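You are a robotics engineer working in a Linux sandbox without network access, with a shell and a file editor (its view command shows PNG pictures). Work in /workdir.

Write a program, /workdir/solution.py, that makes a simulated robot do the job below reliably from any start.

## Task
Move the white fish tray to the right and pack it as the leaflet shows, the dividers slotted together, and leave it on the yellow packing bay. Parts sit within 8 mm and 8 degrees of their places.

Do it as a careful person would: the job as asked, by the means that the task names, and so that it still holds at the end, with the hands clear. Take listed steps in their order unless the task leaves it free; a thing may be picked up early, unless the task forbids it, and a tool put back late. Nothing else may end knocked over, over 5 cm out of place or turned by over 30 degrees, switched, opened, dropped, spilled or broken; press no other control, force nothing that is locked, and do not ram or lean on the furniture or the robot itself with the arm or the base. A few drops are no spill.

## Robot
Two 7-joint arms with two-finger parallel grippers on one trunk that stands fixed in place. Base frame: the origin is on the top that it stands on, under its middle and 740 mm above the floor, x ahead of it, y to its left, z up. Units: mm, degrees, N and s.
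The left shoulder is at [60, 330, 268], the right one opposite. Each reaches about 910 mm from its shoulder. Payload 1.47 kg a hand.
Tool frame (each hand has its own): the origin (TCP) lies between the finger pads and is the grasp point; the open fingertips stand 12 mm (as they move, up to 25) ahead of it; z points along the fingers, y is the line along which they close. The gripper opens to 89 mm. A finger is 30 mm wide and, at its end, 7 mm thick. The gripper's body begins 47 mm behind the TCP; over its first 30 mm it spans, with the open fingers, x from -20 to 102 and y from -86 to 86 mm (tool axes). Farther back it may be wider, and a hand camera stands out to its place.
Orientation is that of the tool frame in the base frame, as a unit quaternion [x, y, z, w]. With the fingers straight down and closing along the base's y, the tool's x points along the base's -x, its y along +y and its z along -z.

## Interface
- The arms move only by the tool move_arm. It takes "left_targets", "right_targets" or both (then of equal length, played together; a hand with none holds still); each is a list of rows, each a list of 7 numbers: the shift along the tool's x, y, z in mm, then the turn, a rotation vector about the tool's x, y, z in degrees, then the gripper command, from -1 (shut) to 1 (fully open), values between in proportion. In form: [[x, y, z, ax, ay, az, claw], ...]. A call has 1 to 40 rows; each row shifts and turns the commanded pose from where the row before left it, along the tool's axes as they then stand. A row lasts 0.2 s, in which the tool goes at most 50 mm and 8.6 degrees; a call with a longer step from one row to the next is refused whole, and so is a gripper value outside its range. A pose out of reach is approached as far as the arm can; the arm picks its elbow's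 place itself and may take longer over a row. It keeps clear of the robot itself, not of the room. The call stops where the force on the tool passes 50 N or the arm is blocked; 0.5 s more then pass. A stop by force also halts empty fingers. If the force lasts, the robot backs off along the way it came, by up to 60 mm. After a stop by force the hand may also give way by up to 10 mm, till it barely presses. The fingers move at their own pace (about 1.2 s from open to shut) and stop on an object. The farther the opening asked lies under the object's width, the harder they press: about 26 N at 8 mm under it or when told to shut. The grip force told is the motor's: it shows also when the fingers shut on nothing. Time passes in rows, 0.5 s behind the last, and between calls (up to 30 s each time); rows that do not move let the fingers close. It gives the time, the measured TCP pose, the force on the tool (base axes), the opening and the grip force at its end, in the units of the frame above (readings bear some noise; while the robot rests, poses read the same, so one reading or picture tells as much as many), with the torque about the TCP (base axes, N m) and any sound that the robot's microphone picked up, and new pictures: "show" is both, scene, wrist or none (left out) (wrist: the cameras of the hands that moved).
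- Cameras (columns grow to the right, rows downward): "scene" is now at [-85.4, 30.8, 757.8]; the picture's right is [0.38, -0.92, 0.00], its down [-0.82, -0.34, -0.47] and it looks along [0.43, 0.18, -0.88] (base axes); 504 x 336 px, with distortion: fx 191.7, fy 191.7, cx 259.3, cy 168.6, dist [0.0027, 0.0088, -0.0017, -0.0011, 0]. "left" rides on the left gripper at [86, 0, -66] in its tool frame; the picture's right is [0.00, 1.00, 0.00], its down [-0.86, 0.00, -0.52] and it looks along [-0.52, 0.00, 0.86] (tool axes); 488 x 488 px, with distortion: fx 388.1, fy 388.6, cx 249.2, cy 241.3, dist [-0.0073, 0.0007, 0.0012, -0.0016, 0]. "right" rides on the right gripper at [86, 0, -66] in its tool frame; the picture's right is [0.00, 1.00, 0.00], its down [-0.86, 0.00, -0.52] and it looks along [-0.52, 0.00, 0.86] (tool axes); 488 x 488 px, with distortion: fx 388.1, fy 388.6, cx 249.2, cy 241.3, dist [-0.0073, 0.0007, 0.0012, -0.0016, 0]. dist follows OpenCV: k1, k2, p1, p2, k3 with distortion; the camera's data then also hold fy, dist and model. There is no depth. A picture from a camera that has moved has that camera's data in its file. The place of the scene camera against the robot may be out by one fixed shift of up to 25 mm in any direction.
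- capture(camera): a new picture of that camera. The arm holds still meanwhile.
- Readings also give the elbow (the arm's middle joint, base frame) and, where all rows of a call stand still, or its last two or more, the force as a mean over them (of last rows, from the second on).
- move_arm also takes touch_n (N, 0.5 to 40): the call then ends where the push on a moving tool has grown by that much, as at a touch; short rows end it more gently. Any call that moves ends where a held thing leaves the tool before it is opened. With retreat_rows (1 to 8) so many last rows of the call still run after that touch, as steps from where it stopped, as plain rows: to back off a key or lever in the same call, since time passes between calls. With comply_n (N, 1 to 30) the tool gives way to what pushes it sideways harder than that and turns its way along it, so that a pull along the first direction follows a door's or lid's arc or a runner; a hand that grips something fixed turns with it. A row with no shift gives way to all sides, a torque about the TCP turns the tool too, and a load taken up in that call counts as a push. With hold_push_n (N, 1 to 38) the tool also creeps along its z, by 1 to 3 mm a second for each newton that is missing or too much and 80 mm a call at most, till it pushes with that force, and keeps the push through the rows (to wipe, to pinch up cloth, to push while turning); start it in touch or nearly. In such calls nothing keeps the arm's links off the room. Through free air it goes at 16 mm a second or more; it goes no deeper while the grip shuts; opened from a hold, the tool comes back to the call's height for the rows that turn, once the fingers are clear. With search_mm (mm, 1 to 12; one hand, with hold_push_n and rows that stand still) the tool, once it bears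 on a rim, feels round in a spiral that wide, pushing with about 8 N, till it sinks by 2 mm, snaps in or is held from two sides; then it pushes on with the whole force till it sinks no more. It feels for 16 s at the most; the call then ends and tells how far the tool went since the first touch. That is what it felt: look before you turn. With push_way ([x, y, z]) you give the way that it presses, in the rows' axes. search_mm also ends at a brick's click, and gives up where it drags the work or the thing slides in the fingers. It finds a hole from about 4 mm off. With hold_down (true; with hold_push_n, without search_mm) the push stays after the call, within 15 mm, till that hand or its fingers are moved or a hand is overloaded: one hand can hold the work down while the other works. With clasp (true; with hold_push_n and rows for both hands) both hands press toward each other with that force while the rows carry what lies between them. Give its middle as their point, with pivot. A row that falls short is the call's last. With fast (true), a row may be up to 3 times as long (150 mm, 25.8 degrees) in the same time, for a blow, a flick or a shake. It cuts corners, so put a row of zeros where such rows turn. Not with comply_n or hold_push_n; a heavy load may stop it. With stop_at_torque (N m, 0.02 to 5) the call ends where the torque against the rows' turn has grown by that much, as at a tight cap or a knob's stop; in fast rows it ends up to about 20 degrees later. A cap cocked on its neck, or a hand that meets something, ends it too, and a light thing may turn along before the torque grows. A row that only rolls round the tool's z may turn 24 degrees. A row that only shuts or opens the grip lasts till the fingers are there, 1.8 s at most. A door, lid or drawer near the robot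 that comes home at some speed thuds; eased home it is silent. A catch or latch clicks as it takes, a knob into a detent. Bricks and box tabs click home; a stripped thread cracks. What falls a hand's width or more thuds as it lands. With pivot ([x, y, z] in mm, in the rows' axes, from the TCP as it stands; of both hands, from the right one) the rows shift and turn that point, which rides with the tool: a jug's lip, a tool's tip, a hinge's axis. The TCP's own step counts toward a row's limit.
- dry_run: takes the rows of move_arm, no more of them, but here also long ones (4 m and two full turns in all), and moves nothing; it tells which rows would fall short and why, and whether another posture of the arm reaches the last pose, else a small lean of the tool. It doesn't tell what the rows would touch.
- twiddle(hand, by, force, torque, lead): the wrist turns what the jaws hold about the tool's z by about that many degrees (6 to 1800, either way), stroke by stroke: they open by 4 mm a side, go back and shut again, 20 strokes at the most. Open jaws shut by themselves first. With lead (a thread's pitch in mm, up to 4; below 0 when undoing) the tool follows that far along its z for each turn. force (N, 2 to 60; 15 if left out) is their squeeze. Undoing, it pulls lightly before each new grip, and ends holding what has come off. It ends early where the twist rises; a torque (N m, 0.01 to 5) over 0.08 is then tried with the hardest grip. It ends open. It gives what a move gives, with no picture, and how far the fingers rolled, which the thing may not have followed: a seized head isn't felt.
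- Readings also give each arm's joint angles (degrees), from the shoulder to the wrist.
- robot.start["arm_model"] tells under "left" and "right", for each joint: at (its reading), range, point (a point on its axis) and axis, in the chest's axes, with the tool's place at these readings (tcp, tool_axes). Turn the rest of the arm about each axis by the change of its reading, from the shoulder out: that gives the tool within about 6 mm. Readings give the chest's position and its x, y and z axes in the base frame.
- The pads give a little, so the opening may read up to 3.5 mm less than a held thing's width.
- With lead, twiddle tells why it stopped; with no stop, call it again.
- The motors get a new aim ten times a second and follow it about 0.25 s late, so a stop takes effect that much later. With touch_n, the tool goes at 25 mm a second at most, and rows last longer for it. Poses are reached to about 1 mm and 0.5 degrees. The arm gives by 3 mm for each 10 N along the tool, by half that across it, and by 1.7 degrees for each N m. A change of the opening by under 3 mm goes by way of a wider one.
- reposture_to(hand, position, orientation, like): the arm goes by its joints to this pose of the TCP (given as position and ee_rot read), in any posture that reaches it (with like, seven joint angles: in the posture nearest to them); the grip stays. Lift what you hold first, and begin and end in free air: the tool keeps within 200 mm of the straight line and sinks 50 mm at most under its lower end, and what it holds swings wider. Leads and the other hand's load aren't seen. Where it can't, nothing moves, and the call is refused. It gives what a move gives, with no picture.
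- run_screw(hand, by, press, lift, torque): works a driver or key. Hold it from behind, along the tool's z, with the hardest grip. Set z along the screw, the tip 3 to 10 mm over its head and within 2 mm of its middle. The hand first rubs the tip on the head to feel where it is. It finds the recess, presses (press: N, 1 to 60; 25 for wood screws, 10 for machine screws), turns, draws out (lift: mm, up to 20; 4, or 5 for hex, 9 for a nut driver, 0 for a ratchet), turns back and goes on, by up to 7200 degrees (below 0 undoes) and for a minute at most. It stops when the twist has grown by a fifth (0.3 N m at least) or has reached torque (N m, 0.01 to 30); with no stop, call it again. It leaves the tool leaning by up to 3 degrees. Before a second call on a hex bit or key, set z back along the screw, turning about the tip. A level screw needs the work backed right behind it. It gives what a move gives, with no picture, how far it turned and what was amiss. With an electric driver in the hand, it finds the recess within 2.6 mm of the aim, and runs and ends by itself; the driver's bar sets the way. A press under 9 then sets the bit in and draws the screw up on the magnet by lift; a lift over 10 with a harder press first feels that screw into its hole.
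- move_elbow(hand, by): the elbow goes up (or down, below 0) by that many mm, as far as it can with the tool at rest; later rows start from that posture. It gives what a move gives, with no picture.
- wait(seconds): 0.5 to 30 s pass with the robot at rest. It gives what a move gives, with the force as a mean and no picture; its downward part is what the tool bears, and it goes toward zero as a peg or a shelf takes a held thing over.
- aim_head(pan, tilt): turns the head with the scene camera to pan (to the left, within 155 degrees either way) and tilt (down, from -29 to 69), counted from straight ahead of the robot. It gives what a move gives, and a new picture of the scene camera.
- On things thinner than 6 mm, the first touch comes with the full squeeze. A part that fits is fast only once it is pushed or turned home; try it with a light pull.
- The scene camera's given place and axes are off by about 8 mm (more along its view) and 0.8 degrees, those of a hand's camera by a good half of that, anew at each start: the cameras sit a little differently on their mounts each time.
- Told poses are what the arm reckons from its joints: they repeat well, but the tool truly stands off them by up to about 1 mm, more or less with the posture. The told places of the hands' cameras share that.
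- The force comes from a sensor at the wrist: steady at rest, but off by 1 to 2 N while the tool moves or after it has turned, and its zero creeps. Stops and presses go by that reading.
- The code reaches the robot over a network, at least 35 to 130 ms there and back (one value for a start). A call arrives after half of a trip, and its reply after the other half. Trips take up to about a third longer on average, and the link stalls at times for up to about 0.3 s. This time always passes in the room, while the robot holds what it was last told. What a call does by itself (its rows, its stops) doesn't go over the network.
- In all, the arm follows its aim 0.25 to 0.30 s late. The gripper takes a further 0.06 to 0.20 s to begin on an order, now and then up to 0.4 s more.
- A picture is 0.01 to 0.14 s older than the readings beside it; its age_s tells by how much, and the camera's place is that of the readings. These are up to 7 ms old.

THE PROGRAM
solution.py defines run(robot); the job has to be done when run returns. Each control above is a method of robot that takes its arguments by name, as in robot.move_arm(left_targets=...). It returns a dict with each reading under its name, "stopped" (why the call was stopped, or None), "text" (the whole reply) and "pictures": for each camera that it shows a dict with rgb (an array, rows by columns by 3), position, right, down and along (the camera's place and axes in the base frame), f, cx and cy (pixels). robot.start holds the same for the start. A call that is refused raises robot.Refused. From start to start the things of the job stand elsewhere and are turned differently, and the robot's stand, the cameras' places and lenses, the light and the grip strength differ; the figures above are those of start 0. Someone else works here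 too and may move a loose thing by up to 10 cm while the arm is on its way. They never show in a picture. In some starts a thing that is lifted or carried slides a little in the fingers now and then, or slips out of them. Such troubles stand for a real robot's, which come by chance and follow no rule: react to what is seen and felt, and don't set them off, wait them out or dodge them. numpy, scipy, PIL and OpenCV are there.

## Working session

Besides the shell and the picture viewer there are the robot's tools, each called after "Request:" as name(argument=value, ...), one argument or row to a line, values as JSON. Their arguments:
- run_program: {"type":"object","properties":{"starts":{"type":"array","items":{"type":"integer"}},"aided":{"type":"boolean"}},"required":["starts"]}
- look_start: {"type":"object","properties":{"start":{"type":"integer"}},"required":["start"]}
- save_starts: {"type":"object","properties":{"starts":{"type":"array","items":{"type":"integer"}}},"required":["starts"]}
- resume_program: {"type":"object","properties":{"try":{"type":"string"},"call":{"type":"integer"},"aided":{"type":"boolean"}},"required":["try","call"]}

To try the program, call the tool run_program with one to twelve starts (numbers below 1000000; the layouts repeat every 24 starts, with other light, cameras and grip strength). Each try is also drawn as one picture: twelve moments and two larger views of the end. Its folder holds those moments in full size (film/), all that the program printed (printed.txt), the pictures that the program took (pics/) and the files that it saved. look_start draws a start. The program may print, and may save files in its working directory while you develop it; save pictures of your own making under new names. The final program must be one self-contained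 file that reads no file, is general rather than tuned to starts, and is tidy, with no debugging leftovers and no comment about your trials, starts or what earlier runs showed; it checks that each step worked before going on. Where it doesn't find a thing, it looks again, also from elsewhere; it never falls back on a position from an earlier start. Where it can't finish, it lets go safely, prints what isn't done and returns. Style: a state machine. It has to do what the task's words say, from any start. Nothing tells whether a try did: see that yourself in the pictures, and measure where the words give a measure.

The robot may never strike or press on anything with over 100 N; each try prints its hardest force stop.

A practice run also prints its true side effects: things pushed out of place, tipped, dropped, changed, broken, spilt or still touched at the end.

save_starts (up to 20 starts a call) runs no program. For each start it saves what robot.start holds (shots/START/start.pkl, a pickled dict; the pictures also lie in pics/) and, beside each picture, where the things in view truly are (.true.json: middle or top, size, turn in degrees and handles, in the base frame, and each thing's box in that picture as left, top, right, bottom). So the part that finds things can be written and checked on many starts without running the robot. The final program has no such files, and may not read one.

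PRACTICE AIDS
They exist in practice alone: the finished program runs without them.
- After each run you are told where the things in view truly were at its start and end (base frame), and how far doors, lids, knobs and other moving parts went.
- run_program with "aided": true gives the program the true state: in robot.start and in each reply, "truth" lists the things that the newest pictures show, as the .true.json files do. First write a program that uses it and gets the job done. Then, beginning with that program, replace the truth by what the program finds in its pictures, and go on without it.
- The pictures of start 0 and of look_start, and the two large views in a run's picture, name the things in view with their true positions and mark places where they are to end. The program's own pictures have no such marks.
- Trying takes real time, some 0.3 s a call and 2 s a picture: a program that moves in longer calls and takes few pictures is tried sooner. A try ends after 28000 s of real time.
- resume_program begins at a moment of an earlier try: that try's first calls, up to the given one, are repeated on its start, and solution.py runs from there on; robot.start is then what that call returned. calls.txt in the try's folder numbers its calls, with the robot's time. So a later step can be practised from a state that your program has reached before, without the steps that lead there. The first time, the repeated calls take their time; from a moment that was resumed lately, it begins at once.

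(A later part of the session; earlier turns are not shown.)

```bash
cd /workdir; ls; ls dev runs; cat dev/base2.py; cat dev/proto.py
```

```text
dev
pics
runs
shots
solution.py
start0
tab.py
dev:
base.py
base2.py
cam.py
kin.py
mont.py
proto.py
show.sh
track.py

runs:
002_start1
004_start1
005_start1
006_start1
007_start0
007_start11
007_start14
007_start2
007_start3
007_start8
008_start2
009_start2
010_start0
import math, pickle
import numpy as np, cv2
from scipy.spatial.transform import Rotation as Rot
FLIP=np.diag([1.,-1,-1])
def att(yaw,pitch=0,roll=0):
    return Rot.from_euler('ZXY',[yaw,roll,-pitch],degrees=True).as_matrix()@FLIP
def angles(R):
    y,r,p=Rot.from_matrix(R@FLIP).as_euler('ZXY',degrees=True)
    return np.array([y+360 if y<-170 else y,-p,r])
def fold(a): return (a+90)%180-90
def rz(a): return Rot.from_euler('z',a,degrees=True).as_matrix()
def tip(w): return 12+math.sqrt(55**2-(w/2-9)**2)-42.04
_log=open('log.txt','w')
_print=print
def print(*a): _print(*a,file=_log,flush=True)
class World:
    def __init__(s,robot): s.r=robot; s.last=robot.start; s.n=0; s.truth=robot.start.get('truth')
    def snap(s,cam,name=''):
        r=s.r.capture(camera=cam); s.n+=1; s.truth=r.get('truth')
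        pickle.dump({'pic':r['pictures'][cam],'truth':r.get('truth'),'last':{k:v for k,v in s.last.items() if k!='pictures'}},open(f'snap{s.n:03d}_{cam}_{name}.pkl','wb'))
    def find(s,name,near=(0,0,0)):
        c=[t for t in s.truth if name in t['name']]
        t=min(c,key=lambda t:np.linalg.norm(np.array(t.get('centre',t.get('top')))-near))
        print('   truth',name,t.get('centre',t.get('top')),t['yaw'],t.get('tilt'))
        return np.array(t.get('centre',t.get('top'))),fold(t['yaw'])
class Arm:
    def __init__(s,w,h): s.w=w; s.h=h; s.claw=1.0; s.p,s.R=s.meas()
    def meas(s): return np.array(s.w.last[s.h+'_position'],float),Rot.from_quat(s.w.last[s.h+'_ee_rot']).as_matrix()
    def rows(s,ways,step=40,turn=7.5):
        p,R=s.p,s.R; out=[]; a=angles(R)
        for q,b in ways:
            q=p if q is None else np.array(q,float); b=a if b is None else np.r_[b,0,0][:3]
            n=max(1,math.ceil(np.linalg.norm(q-p)/step),math.ceil(np.linalg.norm(b-a)/turn)); p0=p
            for i in range(1,n+1):
                p1=p0+(q-p0)*i/n; R1=att(*(a+(b-a)*i/n))
                out.append(([*map(float,R.T@(p1-p)),*map(float,Rot.from_matrix(R.T@R1).as_rotvec(degrees=True)),s.claw],p1,R1)); p,R=p1,R1
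            a=b
        return out
    def go(s,*ways,step=40,turn=7.5,**kw):
        s.p,s.R=s.meas()
        rows=s.rows(ways,step,turn)
        for i in range(0,len(rows),40):
            part=rows[i:i+40]
            s.w.last=s.w.r.move_arm(**{s.h+'_targets':[r[0] for r in part]},**kw)
            s.p,s.R=part[-1][1:]
            if s.w.last['stopped']:
                print('STOP',s.w.last['stopped']); break
        s.say(); return s.w.last['stopped']
    def dry(s,*ways):
        r=s.w.r.dry_run(**{s.h+'_targets':[r[0] for r in s.rows(ways)]}); print('DRY',ways,{k:v for k,v in r.items() if k not in('truth','text')})
    def posture(s,p,a):
        sg=-1 if s.h=='left' else 1
        az=math.degrees(math.atan2(p[1]+sg*330,p[0]-60)); like=[sg*az,-15,0,120,0,75,sg*(az-a[0])]
        R=att(*a); s.w.last=s.w.r.reposture_to(hand=s.h,position=list(map(float,p)),orientation=Rot.from_matrix(R).as_quat().tolist(),like=like)
        s.p,s.R=np.array(p,float),R; s.say()
    def say(s):
        l=s.w.last;h=s.h;p,R=s.meas()
        extra={k:v for k,v in l.items() if not k.startswith(('left','right','chest','head','text','truth','pictures','clock','stopped'))}
        print(h,l['clock'],np.round(s.p,1),np.round(angles(s.R),1),'err',np.round(p-s.p,1),np.round(angles(R)-angles(s.R),1),'F',l[h+'_wrist_force'],'T',l[h+'_wrist_torque'],'w',l[h+'_gripper_width'],l[h+'_grip_force'],'j',np.round(l[h+'_joint angles']),extra or '')
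    def grip(s,w):
        s.claw=max(-1,min(1,w/44.45-1))
        s.w.last=s.w.r.move_arm(**{s.h+'_targets':[[0,0,0,0,0,0,s.claw]]*2}); s.say()
    def inhand(s,name):
        p,R=s.meas()
        c=[t for t in s.w.truth if name in t['name']]
        t=min(c,key=lambda t:np.linalg.norm(np.array(t['centre'])-p))
        print('   INHAND',name,np.round(R.T@(t['centre']-p),1),round(fold(t['yaw']-angles(R)[0]),1),t['tilt'],t['foot_top_z'],t['centre'])
    def view(s,target,dist,a):
        R=att(*a); c=np.array(target,float)-dist*(R@[-0.517,0,0.856])
        return (c-R@[86,0,-66],a)
np.set_printoptions(suppress=True,linewidth=200)
def run(robot):
    w=World(robot); L=Arm(w,'left'); R=Arm(w,'right'); Z=np.array([0,0,1.])
    bay,_=w.find('bay'); tray,ty=w.find('tray')
    home=bay+[20,330,380]
    L.go(([*L.p[:2],400],None)); L.posture([400,620,360],(0,0)); w.snap('left','leaflet')
    R.go(([*R.p[:2],330],None)); R.posture([380,-300,330],(0,))
    for t,d,a in [(bay,480,(0,20)),(bay,400,(80,0)),(bay,400,(-80,0))]:
        L.go(L.view(t,d,a)); w.snap('left','bay')
    L.go(L.view(tray,520,(20,20))); w.snap('left','tray')
    L.go(L.view(bay,540,(60,15)))
    for attempt in range(3):
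        tray,ty=w.find('tray')
        g=tray*[1,1,0]+rz(ty)@[0,-125,96]
        R.go((g+90*Z,(ty,))); w.snap('right','traypre')
        tray,ty=w.find('tray');g=tray*[1,1,0]+rz(ty)@[0,-125,96]
        R.go((g+70*Z,(ty,)),(g,(ty,)),step=20); R.grip(0)
        goal=np.array([max(bay[0],326),bay[1],0]); e=goal+[0,-125,96]
        lost=R.go((g+12*Z,(ty,)),([e[0]+15,g[1],108],(ty,)),([e[0]+15,(g[1]+e[1])/2,108],(0,)),(e+[15,-10,12],(0,)),step=15,turn=3)
        w.snap('left','trayheld'); R.inhand('tray')
        lost=lost or R.go((e+[0,0,12],(0,)),(e,(0,)),step=4,touch_n=6)
        R.grip(70); R.go((R.meas()[0]+100*Z,None)); R.claw=1
        if not lost or 'left the' not in lost: break
    R.go(([380,-300,330],(0,)))
    L.go(L.view(goal,520,(0,20))); w.snap('left','trayon'); tray,ty=w.find('tray'); tray[2]=0
    ok=True
    for name,off,yaw in [('long',0,0),('short',58.4,90),('short',-58.4,90)]:
        L.posture(home-[0,100,0],(0,25)); w.snap('left',name+'_over')
        c,y=w.find(name,bay+[20,220,0])
        L.claw=-0.4
        L.go((c+95*Z,(y,))); w.snap('left',name+'_pre')
        c,y=w.find(name,c)
        L.go((c+85*Z,(y,)),(c+33*Z,(y,)),step=15); L.grip(0)
        e=tray+rz(ty)@[off,0,0]
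        if name=='short': e=lc*[1,1,0]+rz(ly)@[off,0,0]; a=(ly+yaw,)
        else: a=(ty,)
        lost=L.go(([*c[:2],200],(y,)),(e+200*Z,a),(e+188*Z,a),step=25); w.snap('left',name+'_above'); L.inhand(name)
        if lost: break
        R.go(R.view(e+130*Z,300,(-55,-15))); w.snap('right',name+'_side'); R.go(([420,-150,300],(-40,0))); L.inhand(name)
        L.go((e+168*Z,a),step=5,touch_n=4)
        L.go((e+164*Z,a),step=5)
        L.go((e+162*Z,a),(e+84*Z,a),step=3,touch_n=5)
        L.grip(24); L.go((L.meas()[0]+70*Z,a),step=20); L.claw=1
        L.go(L.view(tray,420,(0,15))); w.snap('left',name+'_done'); w.find(name,e); lc,ly=w.find('long',e)
    for name,H,cx,cy in [('ice',24,0,-1),('ice',24,0,1),('salmon',30,1,-1),('salmon',30,-1,1),('cod',30,1,1),('cod',30,-1,-1)]:
        L.posture(home,(0,28)); w.snap('left','parts')
        c,y=w.find(name,bay+[-100*cx,450,0])
        pitch=-15 if cx<0 else 0
        g=np.array([*c[:2],H-12+tip(54)])
        L.claw=0.7
        L.go((g+80*Z,(y,pitch))); w.snap('left',name+'_pre')
        c,y=w.find(name,c); g[:2]=c[:2]
        g[:2]-=(att(y,pitch)@[0,0,15])[:2]
        L.go((g+70*Z,(y,pitch)),(g,(y,pitch)),step=15); L.grip(0)
        e=tray+rz(ty)@[116.7*cx,52*cy,0]; e[:2]-=(att(ty,pitch)@[0,0,15])[:2]; a=(ty,pitch)
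        lost=L.go(([*g[:2],165],(y,pitch)),(e+165*Z,a),(e+150*Z,a),step=25); w.snap('left',name+'_above'); L.inhand(name)
        if not lost:
            L.go((e+145*Z,a),(e+(g[2]+20)*Z,a),step=5,touch_n=3)
            L.go((L.meas()[0]+3*Z,a))
            L.grip(w.last['left_gripper_width']+6); w.snap('left',name+'_released'); L.inhand(name)
        L.go(([*L.meas()[0][:2],220],None),step=30)
    L.claw=1
    L.go(L.view(tray,500,(0,20))); w.snap('left','end')
```

```bash
cd /workdir; cat dev/cam.py dev/mont.py dev/kin.py; ls runs/007_start0; cat shots/0/pics/000_scene.true.json | head -c 3000
```

```text
import numpy as np,cv2,pickle
from scipy.spatial.transform import Rotation as Rot
def proj(p,X):
    d=np.asarray(X,float)-p['position']; z=d@p['along']; x=d@p['right']/z; y=d@p['down']/z
    k1,k2,p1,p2,k3=p['dist']; r=x*x+y*y; k=1+k1*r+k2*r*r
    return np.stack([p['f']*(x*k+2*p1*x*y+p2*(r+2*x*x))+p['cx'],p['fy']*(y*k+p1*(r+2*y*y)+2*p2*x*y)+p['cy']],-1)
def rect(p,o,u,v,ur,vr,sc=4,grid=10,gain=1):
    U,V=np.meshgrid(np.arange(ur[0],ur[1],1/sc),np.arange(vr[0],vr[1],1/sc))
    X=np.array(o)+U[...,None]*np.array(u)+V[...,None]*np.array(v)
    m=proj(p,X).astype(np.float32)
    im=cv2.remap(p['rgb'][:,:,::-1],m[...,0],m[...,1],cv2.INTER_CUBIC)
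    im=np.clip(im*float(gain),0,255).astype(np.uint8); ov=im.copy()
    if grid:
        for a in range(-1000,1000,grid):
            c=(0,0,255) if a%(5*grid)==0 else (255,255,0)
            cv2.line(ov,(int((a-ur[0])*sc),0),(int((a-ur[0])*sc),9999),c,1); cv2.line(ov,(0,int((a-vr[0])*sc)),(9999,int((a-vr[0])*sc)),c,1)
        im=cv2.addWeighted(im,.7,ov,.3,0)
        for a in range(-1000,1000,5*grid):
            cv2.putText(im,str(a),(int((a-ur[0])*sc),12),0,.45,(0,0,255),1); cv2.putText(im,str(a),(0,int((a-vr[0])*sc)),0,.45,(0,0,255),1)
    return im
import sys,pickle,cv2,numpy as np
def load(f):
    if f.endswith('.pkl'): return pickle.load(open(f,'rb'))['pic']['rgb'][:,:,::-1].copy()
    return cv2.imread(f)
def mont(ims,cols,sc=1):
    ims=[cv2.resize(i,None,fx=sc,fy=sc,interpolation=cv2.INTER_CUBIC if sc>1 else cv2.INTER_AREA) for i in ims]
    h=max(i.shape[0] for i in ims);w=max(i.shape[1] for i in ims)
    rows=-(-len(ims)//cols); M=np.zeros((rows*h,cols*w,3),np.uint8)
    for k,i in enumerate(ims): M[k//cols*h:k//cols*h+i.shape[0],k%cols*w:k%cols*w+i.shape[1]]=i
    return M
if __name__=='__main__':
    out,cols,sc=sys.argv[1],int(sys.argv[2]),float(sys.argv[3])
    ims=[]
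    for f in sys.argv[4:]:
        i=load(f); cv2.putText(i,f.replace('runs/','')[-40:],(2,i.shape[0]-4),0,0.4,(0,0,255),1); ims.append(i)
    cv2.imwrite(out,mont(ims,cols,sc))
import pickle,numpy as np
from scipy.spatial.transform import Rotation as Rot
from scipy.optimize import least_squares
from base import down
M=pickle.load(open('/workdir/shots/0/start.pkl','rb'))['arm_model']
def fk(h,q,pts=False):
    m=M[h]; R=np.eye(3); t=np.zeros(3); P=[];A=[]
    for a,p,ax,qi in zip(m['at'],m['point'],m['axis'],q):
        p=np.array(p);ax=np.array(ax)/np.linalg.norm(ax)
        P.append(R@p+t+[0,0,268]);A.append(R@ax)
        r=Rot.from_rotvec(ax*np.radians(qi-a)).as_matrix()
        t=t+R@(p-r@p); R=R@r
    out=(R@np.array(m['tcp'])+t+[0,0,268],R@np.array(m['tool_axes']).T)
    return out+(np.array(P),np.array(A)) if pts else out
def ik(h,p,R,q0=None):
    if q0 is None:
        az=np.degrees(np.arctan2(p[1]-(330 if h=='left' else -330),p[0]-60)); yaw=np.degrees(np.arctan2(R[1,0],R[0,0]))
        q0=[-az,-10,0,130,0,60,yaw-az] if h=='left' else [az,-10,0,130,0,60,az-yaw]
    def f(q):
        a,B=fk(h,q); return np.r_[a-p,300*Rot.from_matrix(B@R.T).as_rotvec(),0.05*q[2]]
    r=least_squares(f,q0); return r.x,r.cost
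if __name__=='__main__':
    np.set_printoptions(precision=1,suppress=True)
    print(fk('left',[0]*7,True))
    for p in [(205,332,50),(205,332,150),(205,332,220),(205,218,50),(265,275,100),(265,275,220),(325,275,220),(162,620,30),(535,735,30)]:
        for yaw,pitch in [(0,0),(0,-15),(0,15),(90,0)]:
            q,c=ik('left',np.array(p,float),down(yaw,pitch)); print(p,yaw,pitch,q,round(c,1))
calls.txt
film
film.png
pics
printed.txt
snap001_left_leaflet.pkl
snap002_left_bay.pkl
snap003_left_bay.pkl
snap004_left_bay.pkl
snap005_left_tray.pkl
snap006_right_traypre.pkl
snap007_left_trayheld.pkl
snap008_left_trayon.pkl
snap009_left_long_over.pkl
snap010_left_long_pre.pkl
snap011_left_long_above.pkl
snap012_right_long_side.pkl
snap013_left_long_done.pkl
snap014_left_short_over.pkl
snap015_left_short_pre.pkl
snap016_left_short_above.pkl
snap017_right_short_side.pkl
snap018_left_short_done.pkl
snap019_left_short_over.pkl
snap020_left_short_pre.pkl
snap021_left_short_above.pkl
snap022_right_short_side.pkl
snap023_left_short_done.pkl
snap024_left_parts.pkl
snap025_left_ice_pre.pkl
snap026_left_ice_above.pkl
snap027_left_ice_released.pkl
snap028_left_parts.pkl
snap029_left_ice_pre.pkl
snap030_left_ice_above.pkl
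snap031_left_ice_released.pkl
snap032_left_parts.pkl
snap033_left_salmon_pre.pkl
snap034_left_salmon_above.pkl
snap035_left_salmon_released.pkl
snap036_left_parts.pkl
snap037_left_salmon_pre.pkl
snap038_left_salmon_above.pkl
snap039_left_salmon_released.pkl
snap040_left_parts.pkl
snap041_left_cod_pre.pkl
snap042_left_cod_above.pkl
snap043_left_cod_released.pkl
snap044_left_parts.pkl
snap045_left_cod_pre.pkl
snap046_left_cod_above.pkl
snap047_left_cod_released.pkl
snap048_left_end.pkl
solution.py
{"time_s": 0.0, "things": [{"name": "yellow packing bay", "top": [315.0, 275.0, 0.0], "size": [320.0, 444.0], "yaw": 90.0}, {"name": "white fish tray", "centre": [318.0, -71.0, 55.0], "size": [400.0, 275.0, 110.0], "yaw": -171.0, "tilt": 0, "foot_top_z": [0.0, 110.0], "box": [275, 122, 360, 231]}, {"name": "long divider", "centre": [336.0, 452.0, 35.0], "size": [344.0, 4.0, 70.0], "yaw": -177.0, "tilt": 0, "foot_top_z": [0.0, 70.0], "box": [199, 101, 222, 140]}, {"name": "short divider", "centre": [335.0, 505.0, 41.0], "size": [219.0, 4.0, 70.0], "yaw": -180.0, "tilt": 0, "foot_top_z": [6.0, 76.0], "box": [182, 106, 208, 139]}, {"name": "short divider", "centre": [335.0, 539.0, 41.0], "size": [219.0, 4.0, 70.0], "yaw": -180.0, "tilt": 0, "foot_top_z": [6.0, 76.0], "box": [172, 105, 201, 141]}, {"name": "salmon portion", "centre": [475.0, 602.0, 15.0], "size": [98.0, 56.0, 30.0], "yaw": 172.0, "tilt": 0, "foot_top_z": [0.0, 30.0], "box": [184, 97, 205, 115]}, {"name": "cod portion", "centre": [322.0, 745.0, 15.0], "size": [98.0, 56.0, 30.0], "yaw": -171.0, "tilt": 0, "foot_top_z": [0.0, 30.0], "box": [152, 110, 163, 126]}, {"name": "small ice pack", "centre": [459.0, 733.0, 12.0], "size": [98.0, 54.0, 24.0], "yaw": 160.0, "tilt": 0, "foot_top_z": [0.0, 24.0], "box": [159, 93, 181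, 110]}, {"name": "cod portion", "centre": [340.0, 609.0, 15.0], "size": [98.0, 56.0, 30.0], "yaw": -168.0, "tilt": 0, "foot_top_z": [0.0, 30.0], "box": [169, 116, 186, 135]}]}
```

```bash
cd /workdir; python3 dev/mont.py pics/m.png 3 1.2 runs/007_start{0,2,3,8,11,14}/snap001*.pkl; cat solution.py | tail -40
```

```text
    def posture(s,p,a):
        sg=-1 if s.h=='left' else 1
        az=math.degrees(math.atan2(p[1]+sg*330,p[0]-60)); like=[sg*az,-15,0,120,0,75,sg*(az-a[0])]
        R=att(*a); s.w.last=s.w.r.reposture_to(hand=s.h,position=list(map(float,p)),orientation=Rot.from_matrix(R).as_quat().tolist(),like=like)
        s.p,s.R=np.array(p,float),R; s.say()
    def say(s):
        l=s.w.last;h=s.h;p,R=s.meas()
        extra={k:v for k,v in l.items() if not k.startswith(('left','right','chest','head','text','truth','pictures','clock','stopped'))}
        print(h,l['clock'],np.round(s.p,1),np.round(angles(s.R),1),'err',np.round(p-s.p,1),np.round(angles(R)-angles(s.R),1),'F',l[h+'_wrist_force'],'T',l[h+'_wrist_torque'],'w',l[h+'_gripper_width'],l[h+'_grip_force'],'j',np.round(l[h+'_joint angles']),extra or '')
    def grip(s,w):
        s.claw=max(-1,min(1,w/44.45-1))
        s.w.last=s.w.r.move_arm(**{s.h+'_targets':[[0,0,0,0,0,0,s.claw]]*2}); s.say()
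    def inhand(s,name):
        p,R=s.meas()
        c=[t for t in s.w.truth if name in t['name']]
        t=min(c,key=lambda t:np.linalg.norm(np.array(t['centre'])-p))
        print('   INHAND',name,np.round(R.T@(t['centre']-p),1),round(fold(t['yaw']-angles(R)[0]),1),t['tilt'],t['foot_top_z'],t['centre'])
    def view(s,target,dist,a):
        R=att(*a); c=np.array(target,float)-dist*(R@[-0.517,0,0.856])
        return (c-R@[86,0,-66],a)
np.set_printoptions(suppress=True,linewidth=200)
def run(robot):
    w=World(robot); L=Arm(w,'left'); R=Arm(w,'right'); Z=np.array([0,0,1.])
    R.go(([*R.p[:2],88],None))
    for o in (30,22): R.grip(o)
    R.go(([356,-190,88],(9,)),([356,-20,88],(0,)),([356,150,88],(0,)),step=15,turn=3)
    w.snap('left'); R.inhand('tray')
    for x in range(344,320,-3):
        R.go(([x,150,88],(0,)),step=3)
        if abs(w.last['right_wrist_torque'][2])>0.9: break
    w.snap('left'); R.inhand('tray')
    R.go(([350,150,88],(0,)),step=5)
    L.posture([500,330,420],(0,20))
    for x in range(344,320,-3):
        R.go(([x,150,88],(0,)),step=3)
        if abs(w.last['right_wrist_torque'][2])>0.9: break
    w.snap('left'); R.inhand('tray')
    R.go((R.meas()[0]+[4,0,0],(0,)),step=3)
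    R.grip(60); R.go((R.meas()[0]+100*Z,None))
    w.snap('left'); R.inhand('tray')
```

View /workdir/pics/m.png

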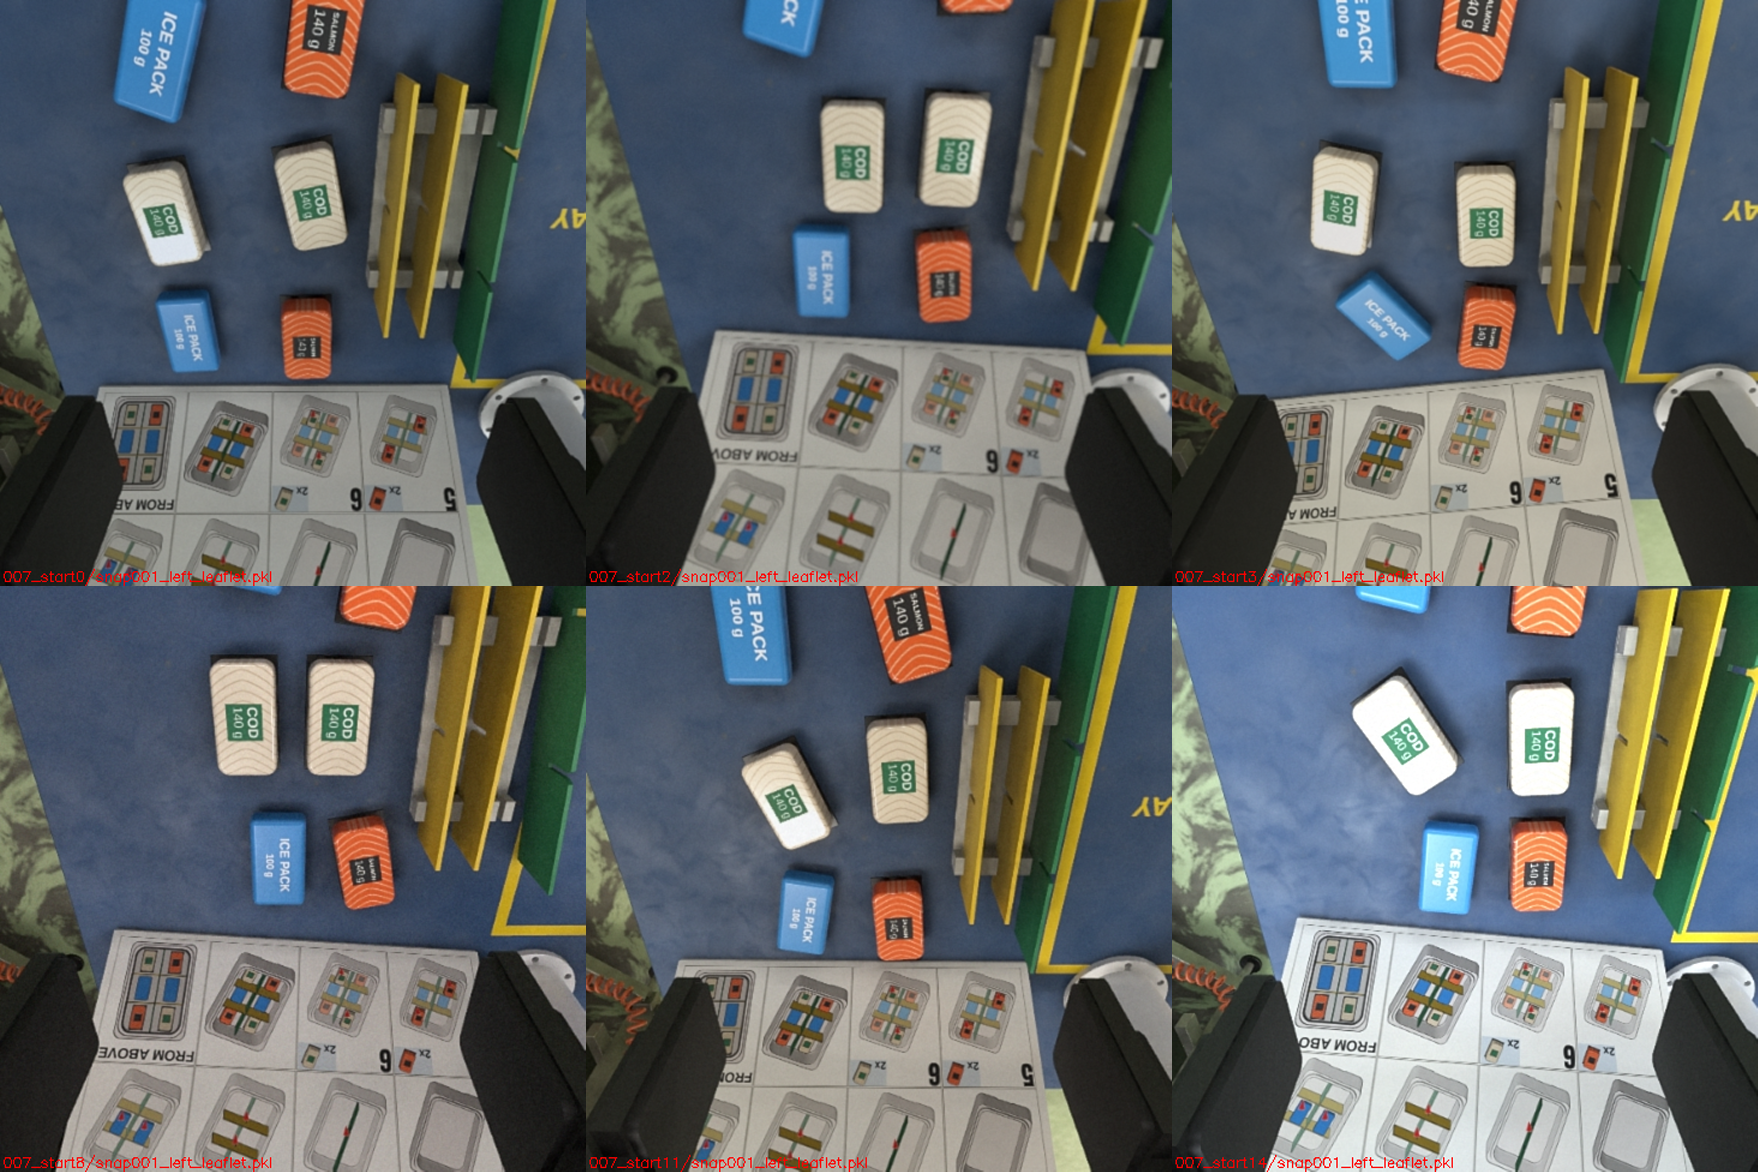

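```bash
cd /workdir; python3 dev/mont.py pics/m.png 5 0.8 runs/007_start0/snap0{02,03,04,05,06,07,08,09,10,11,12,13,14,15,16,17,18,23,24,25}*.pkl
```

```text
(no output)
```

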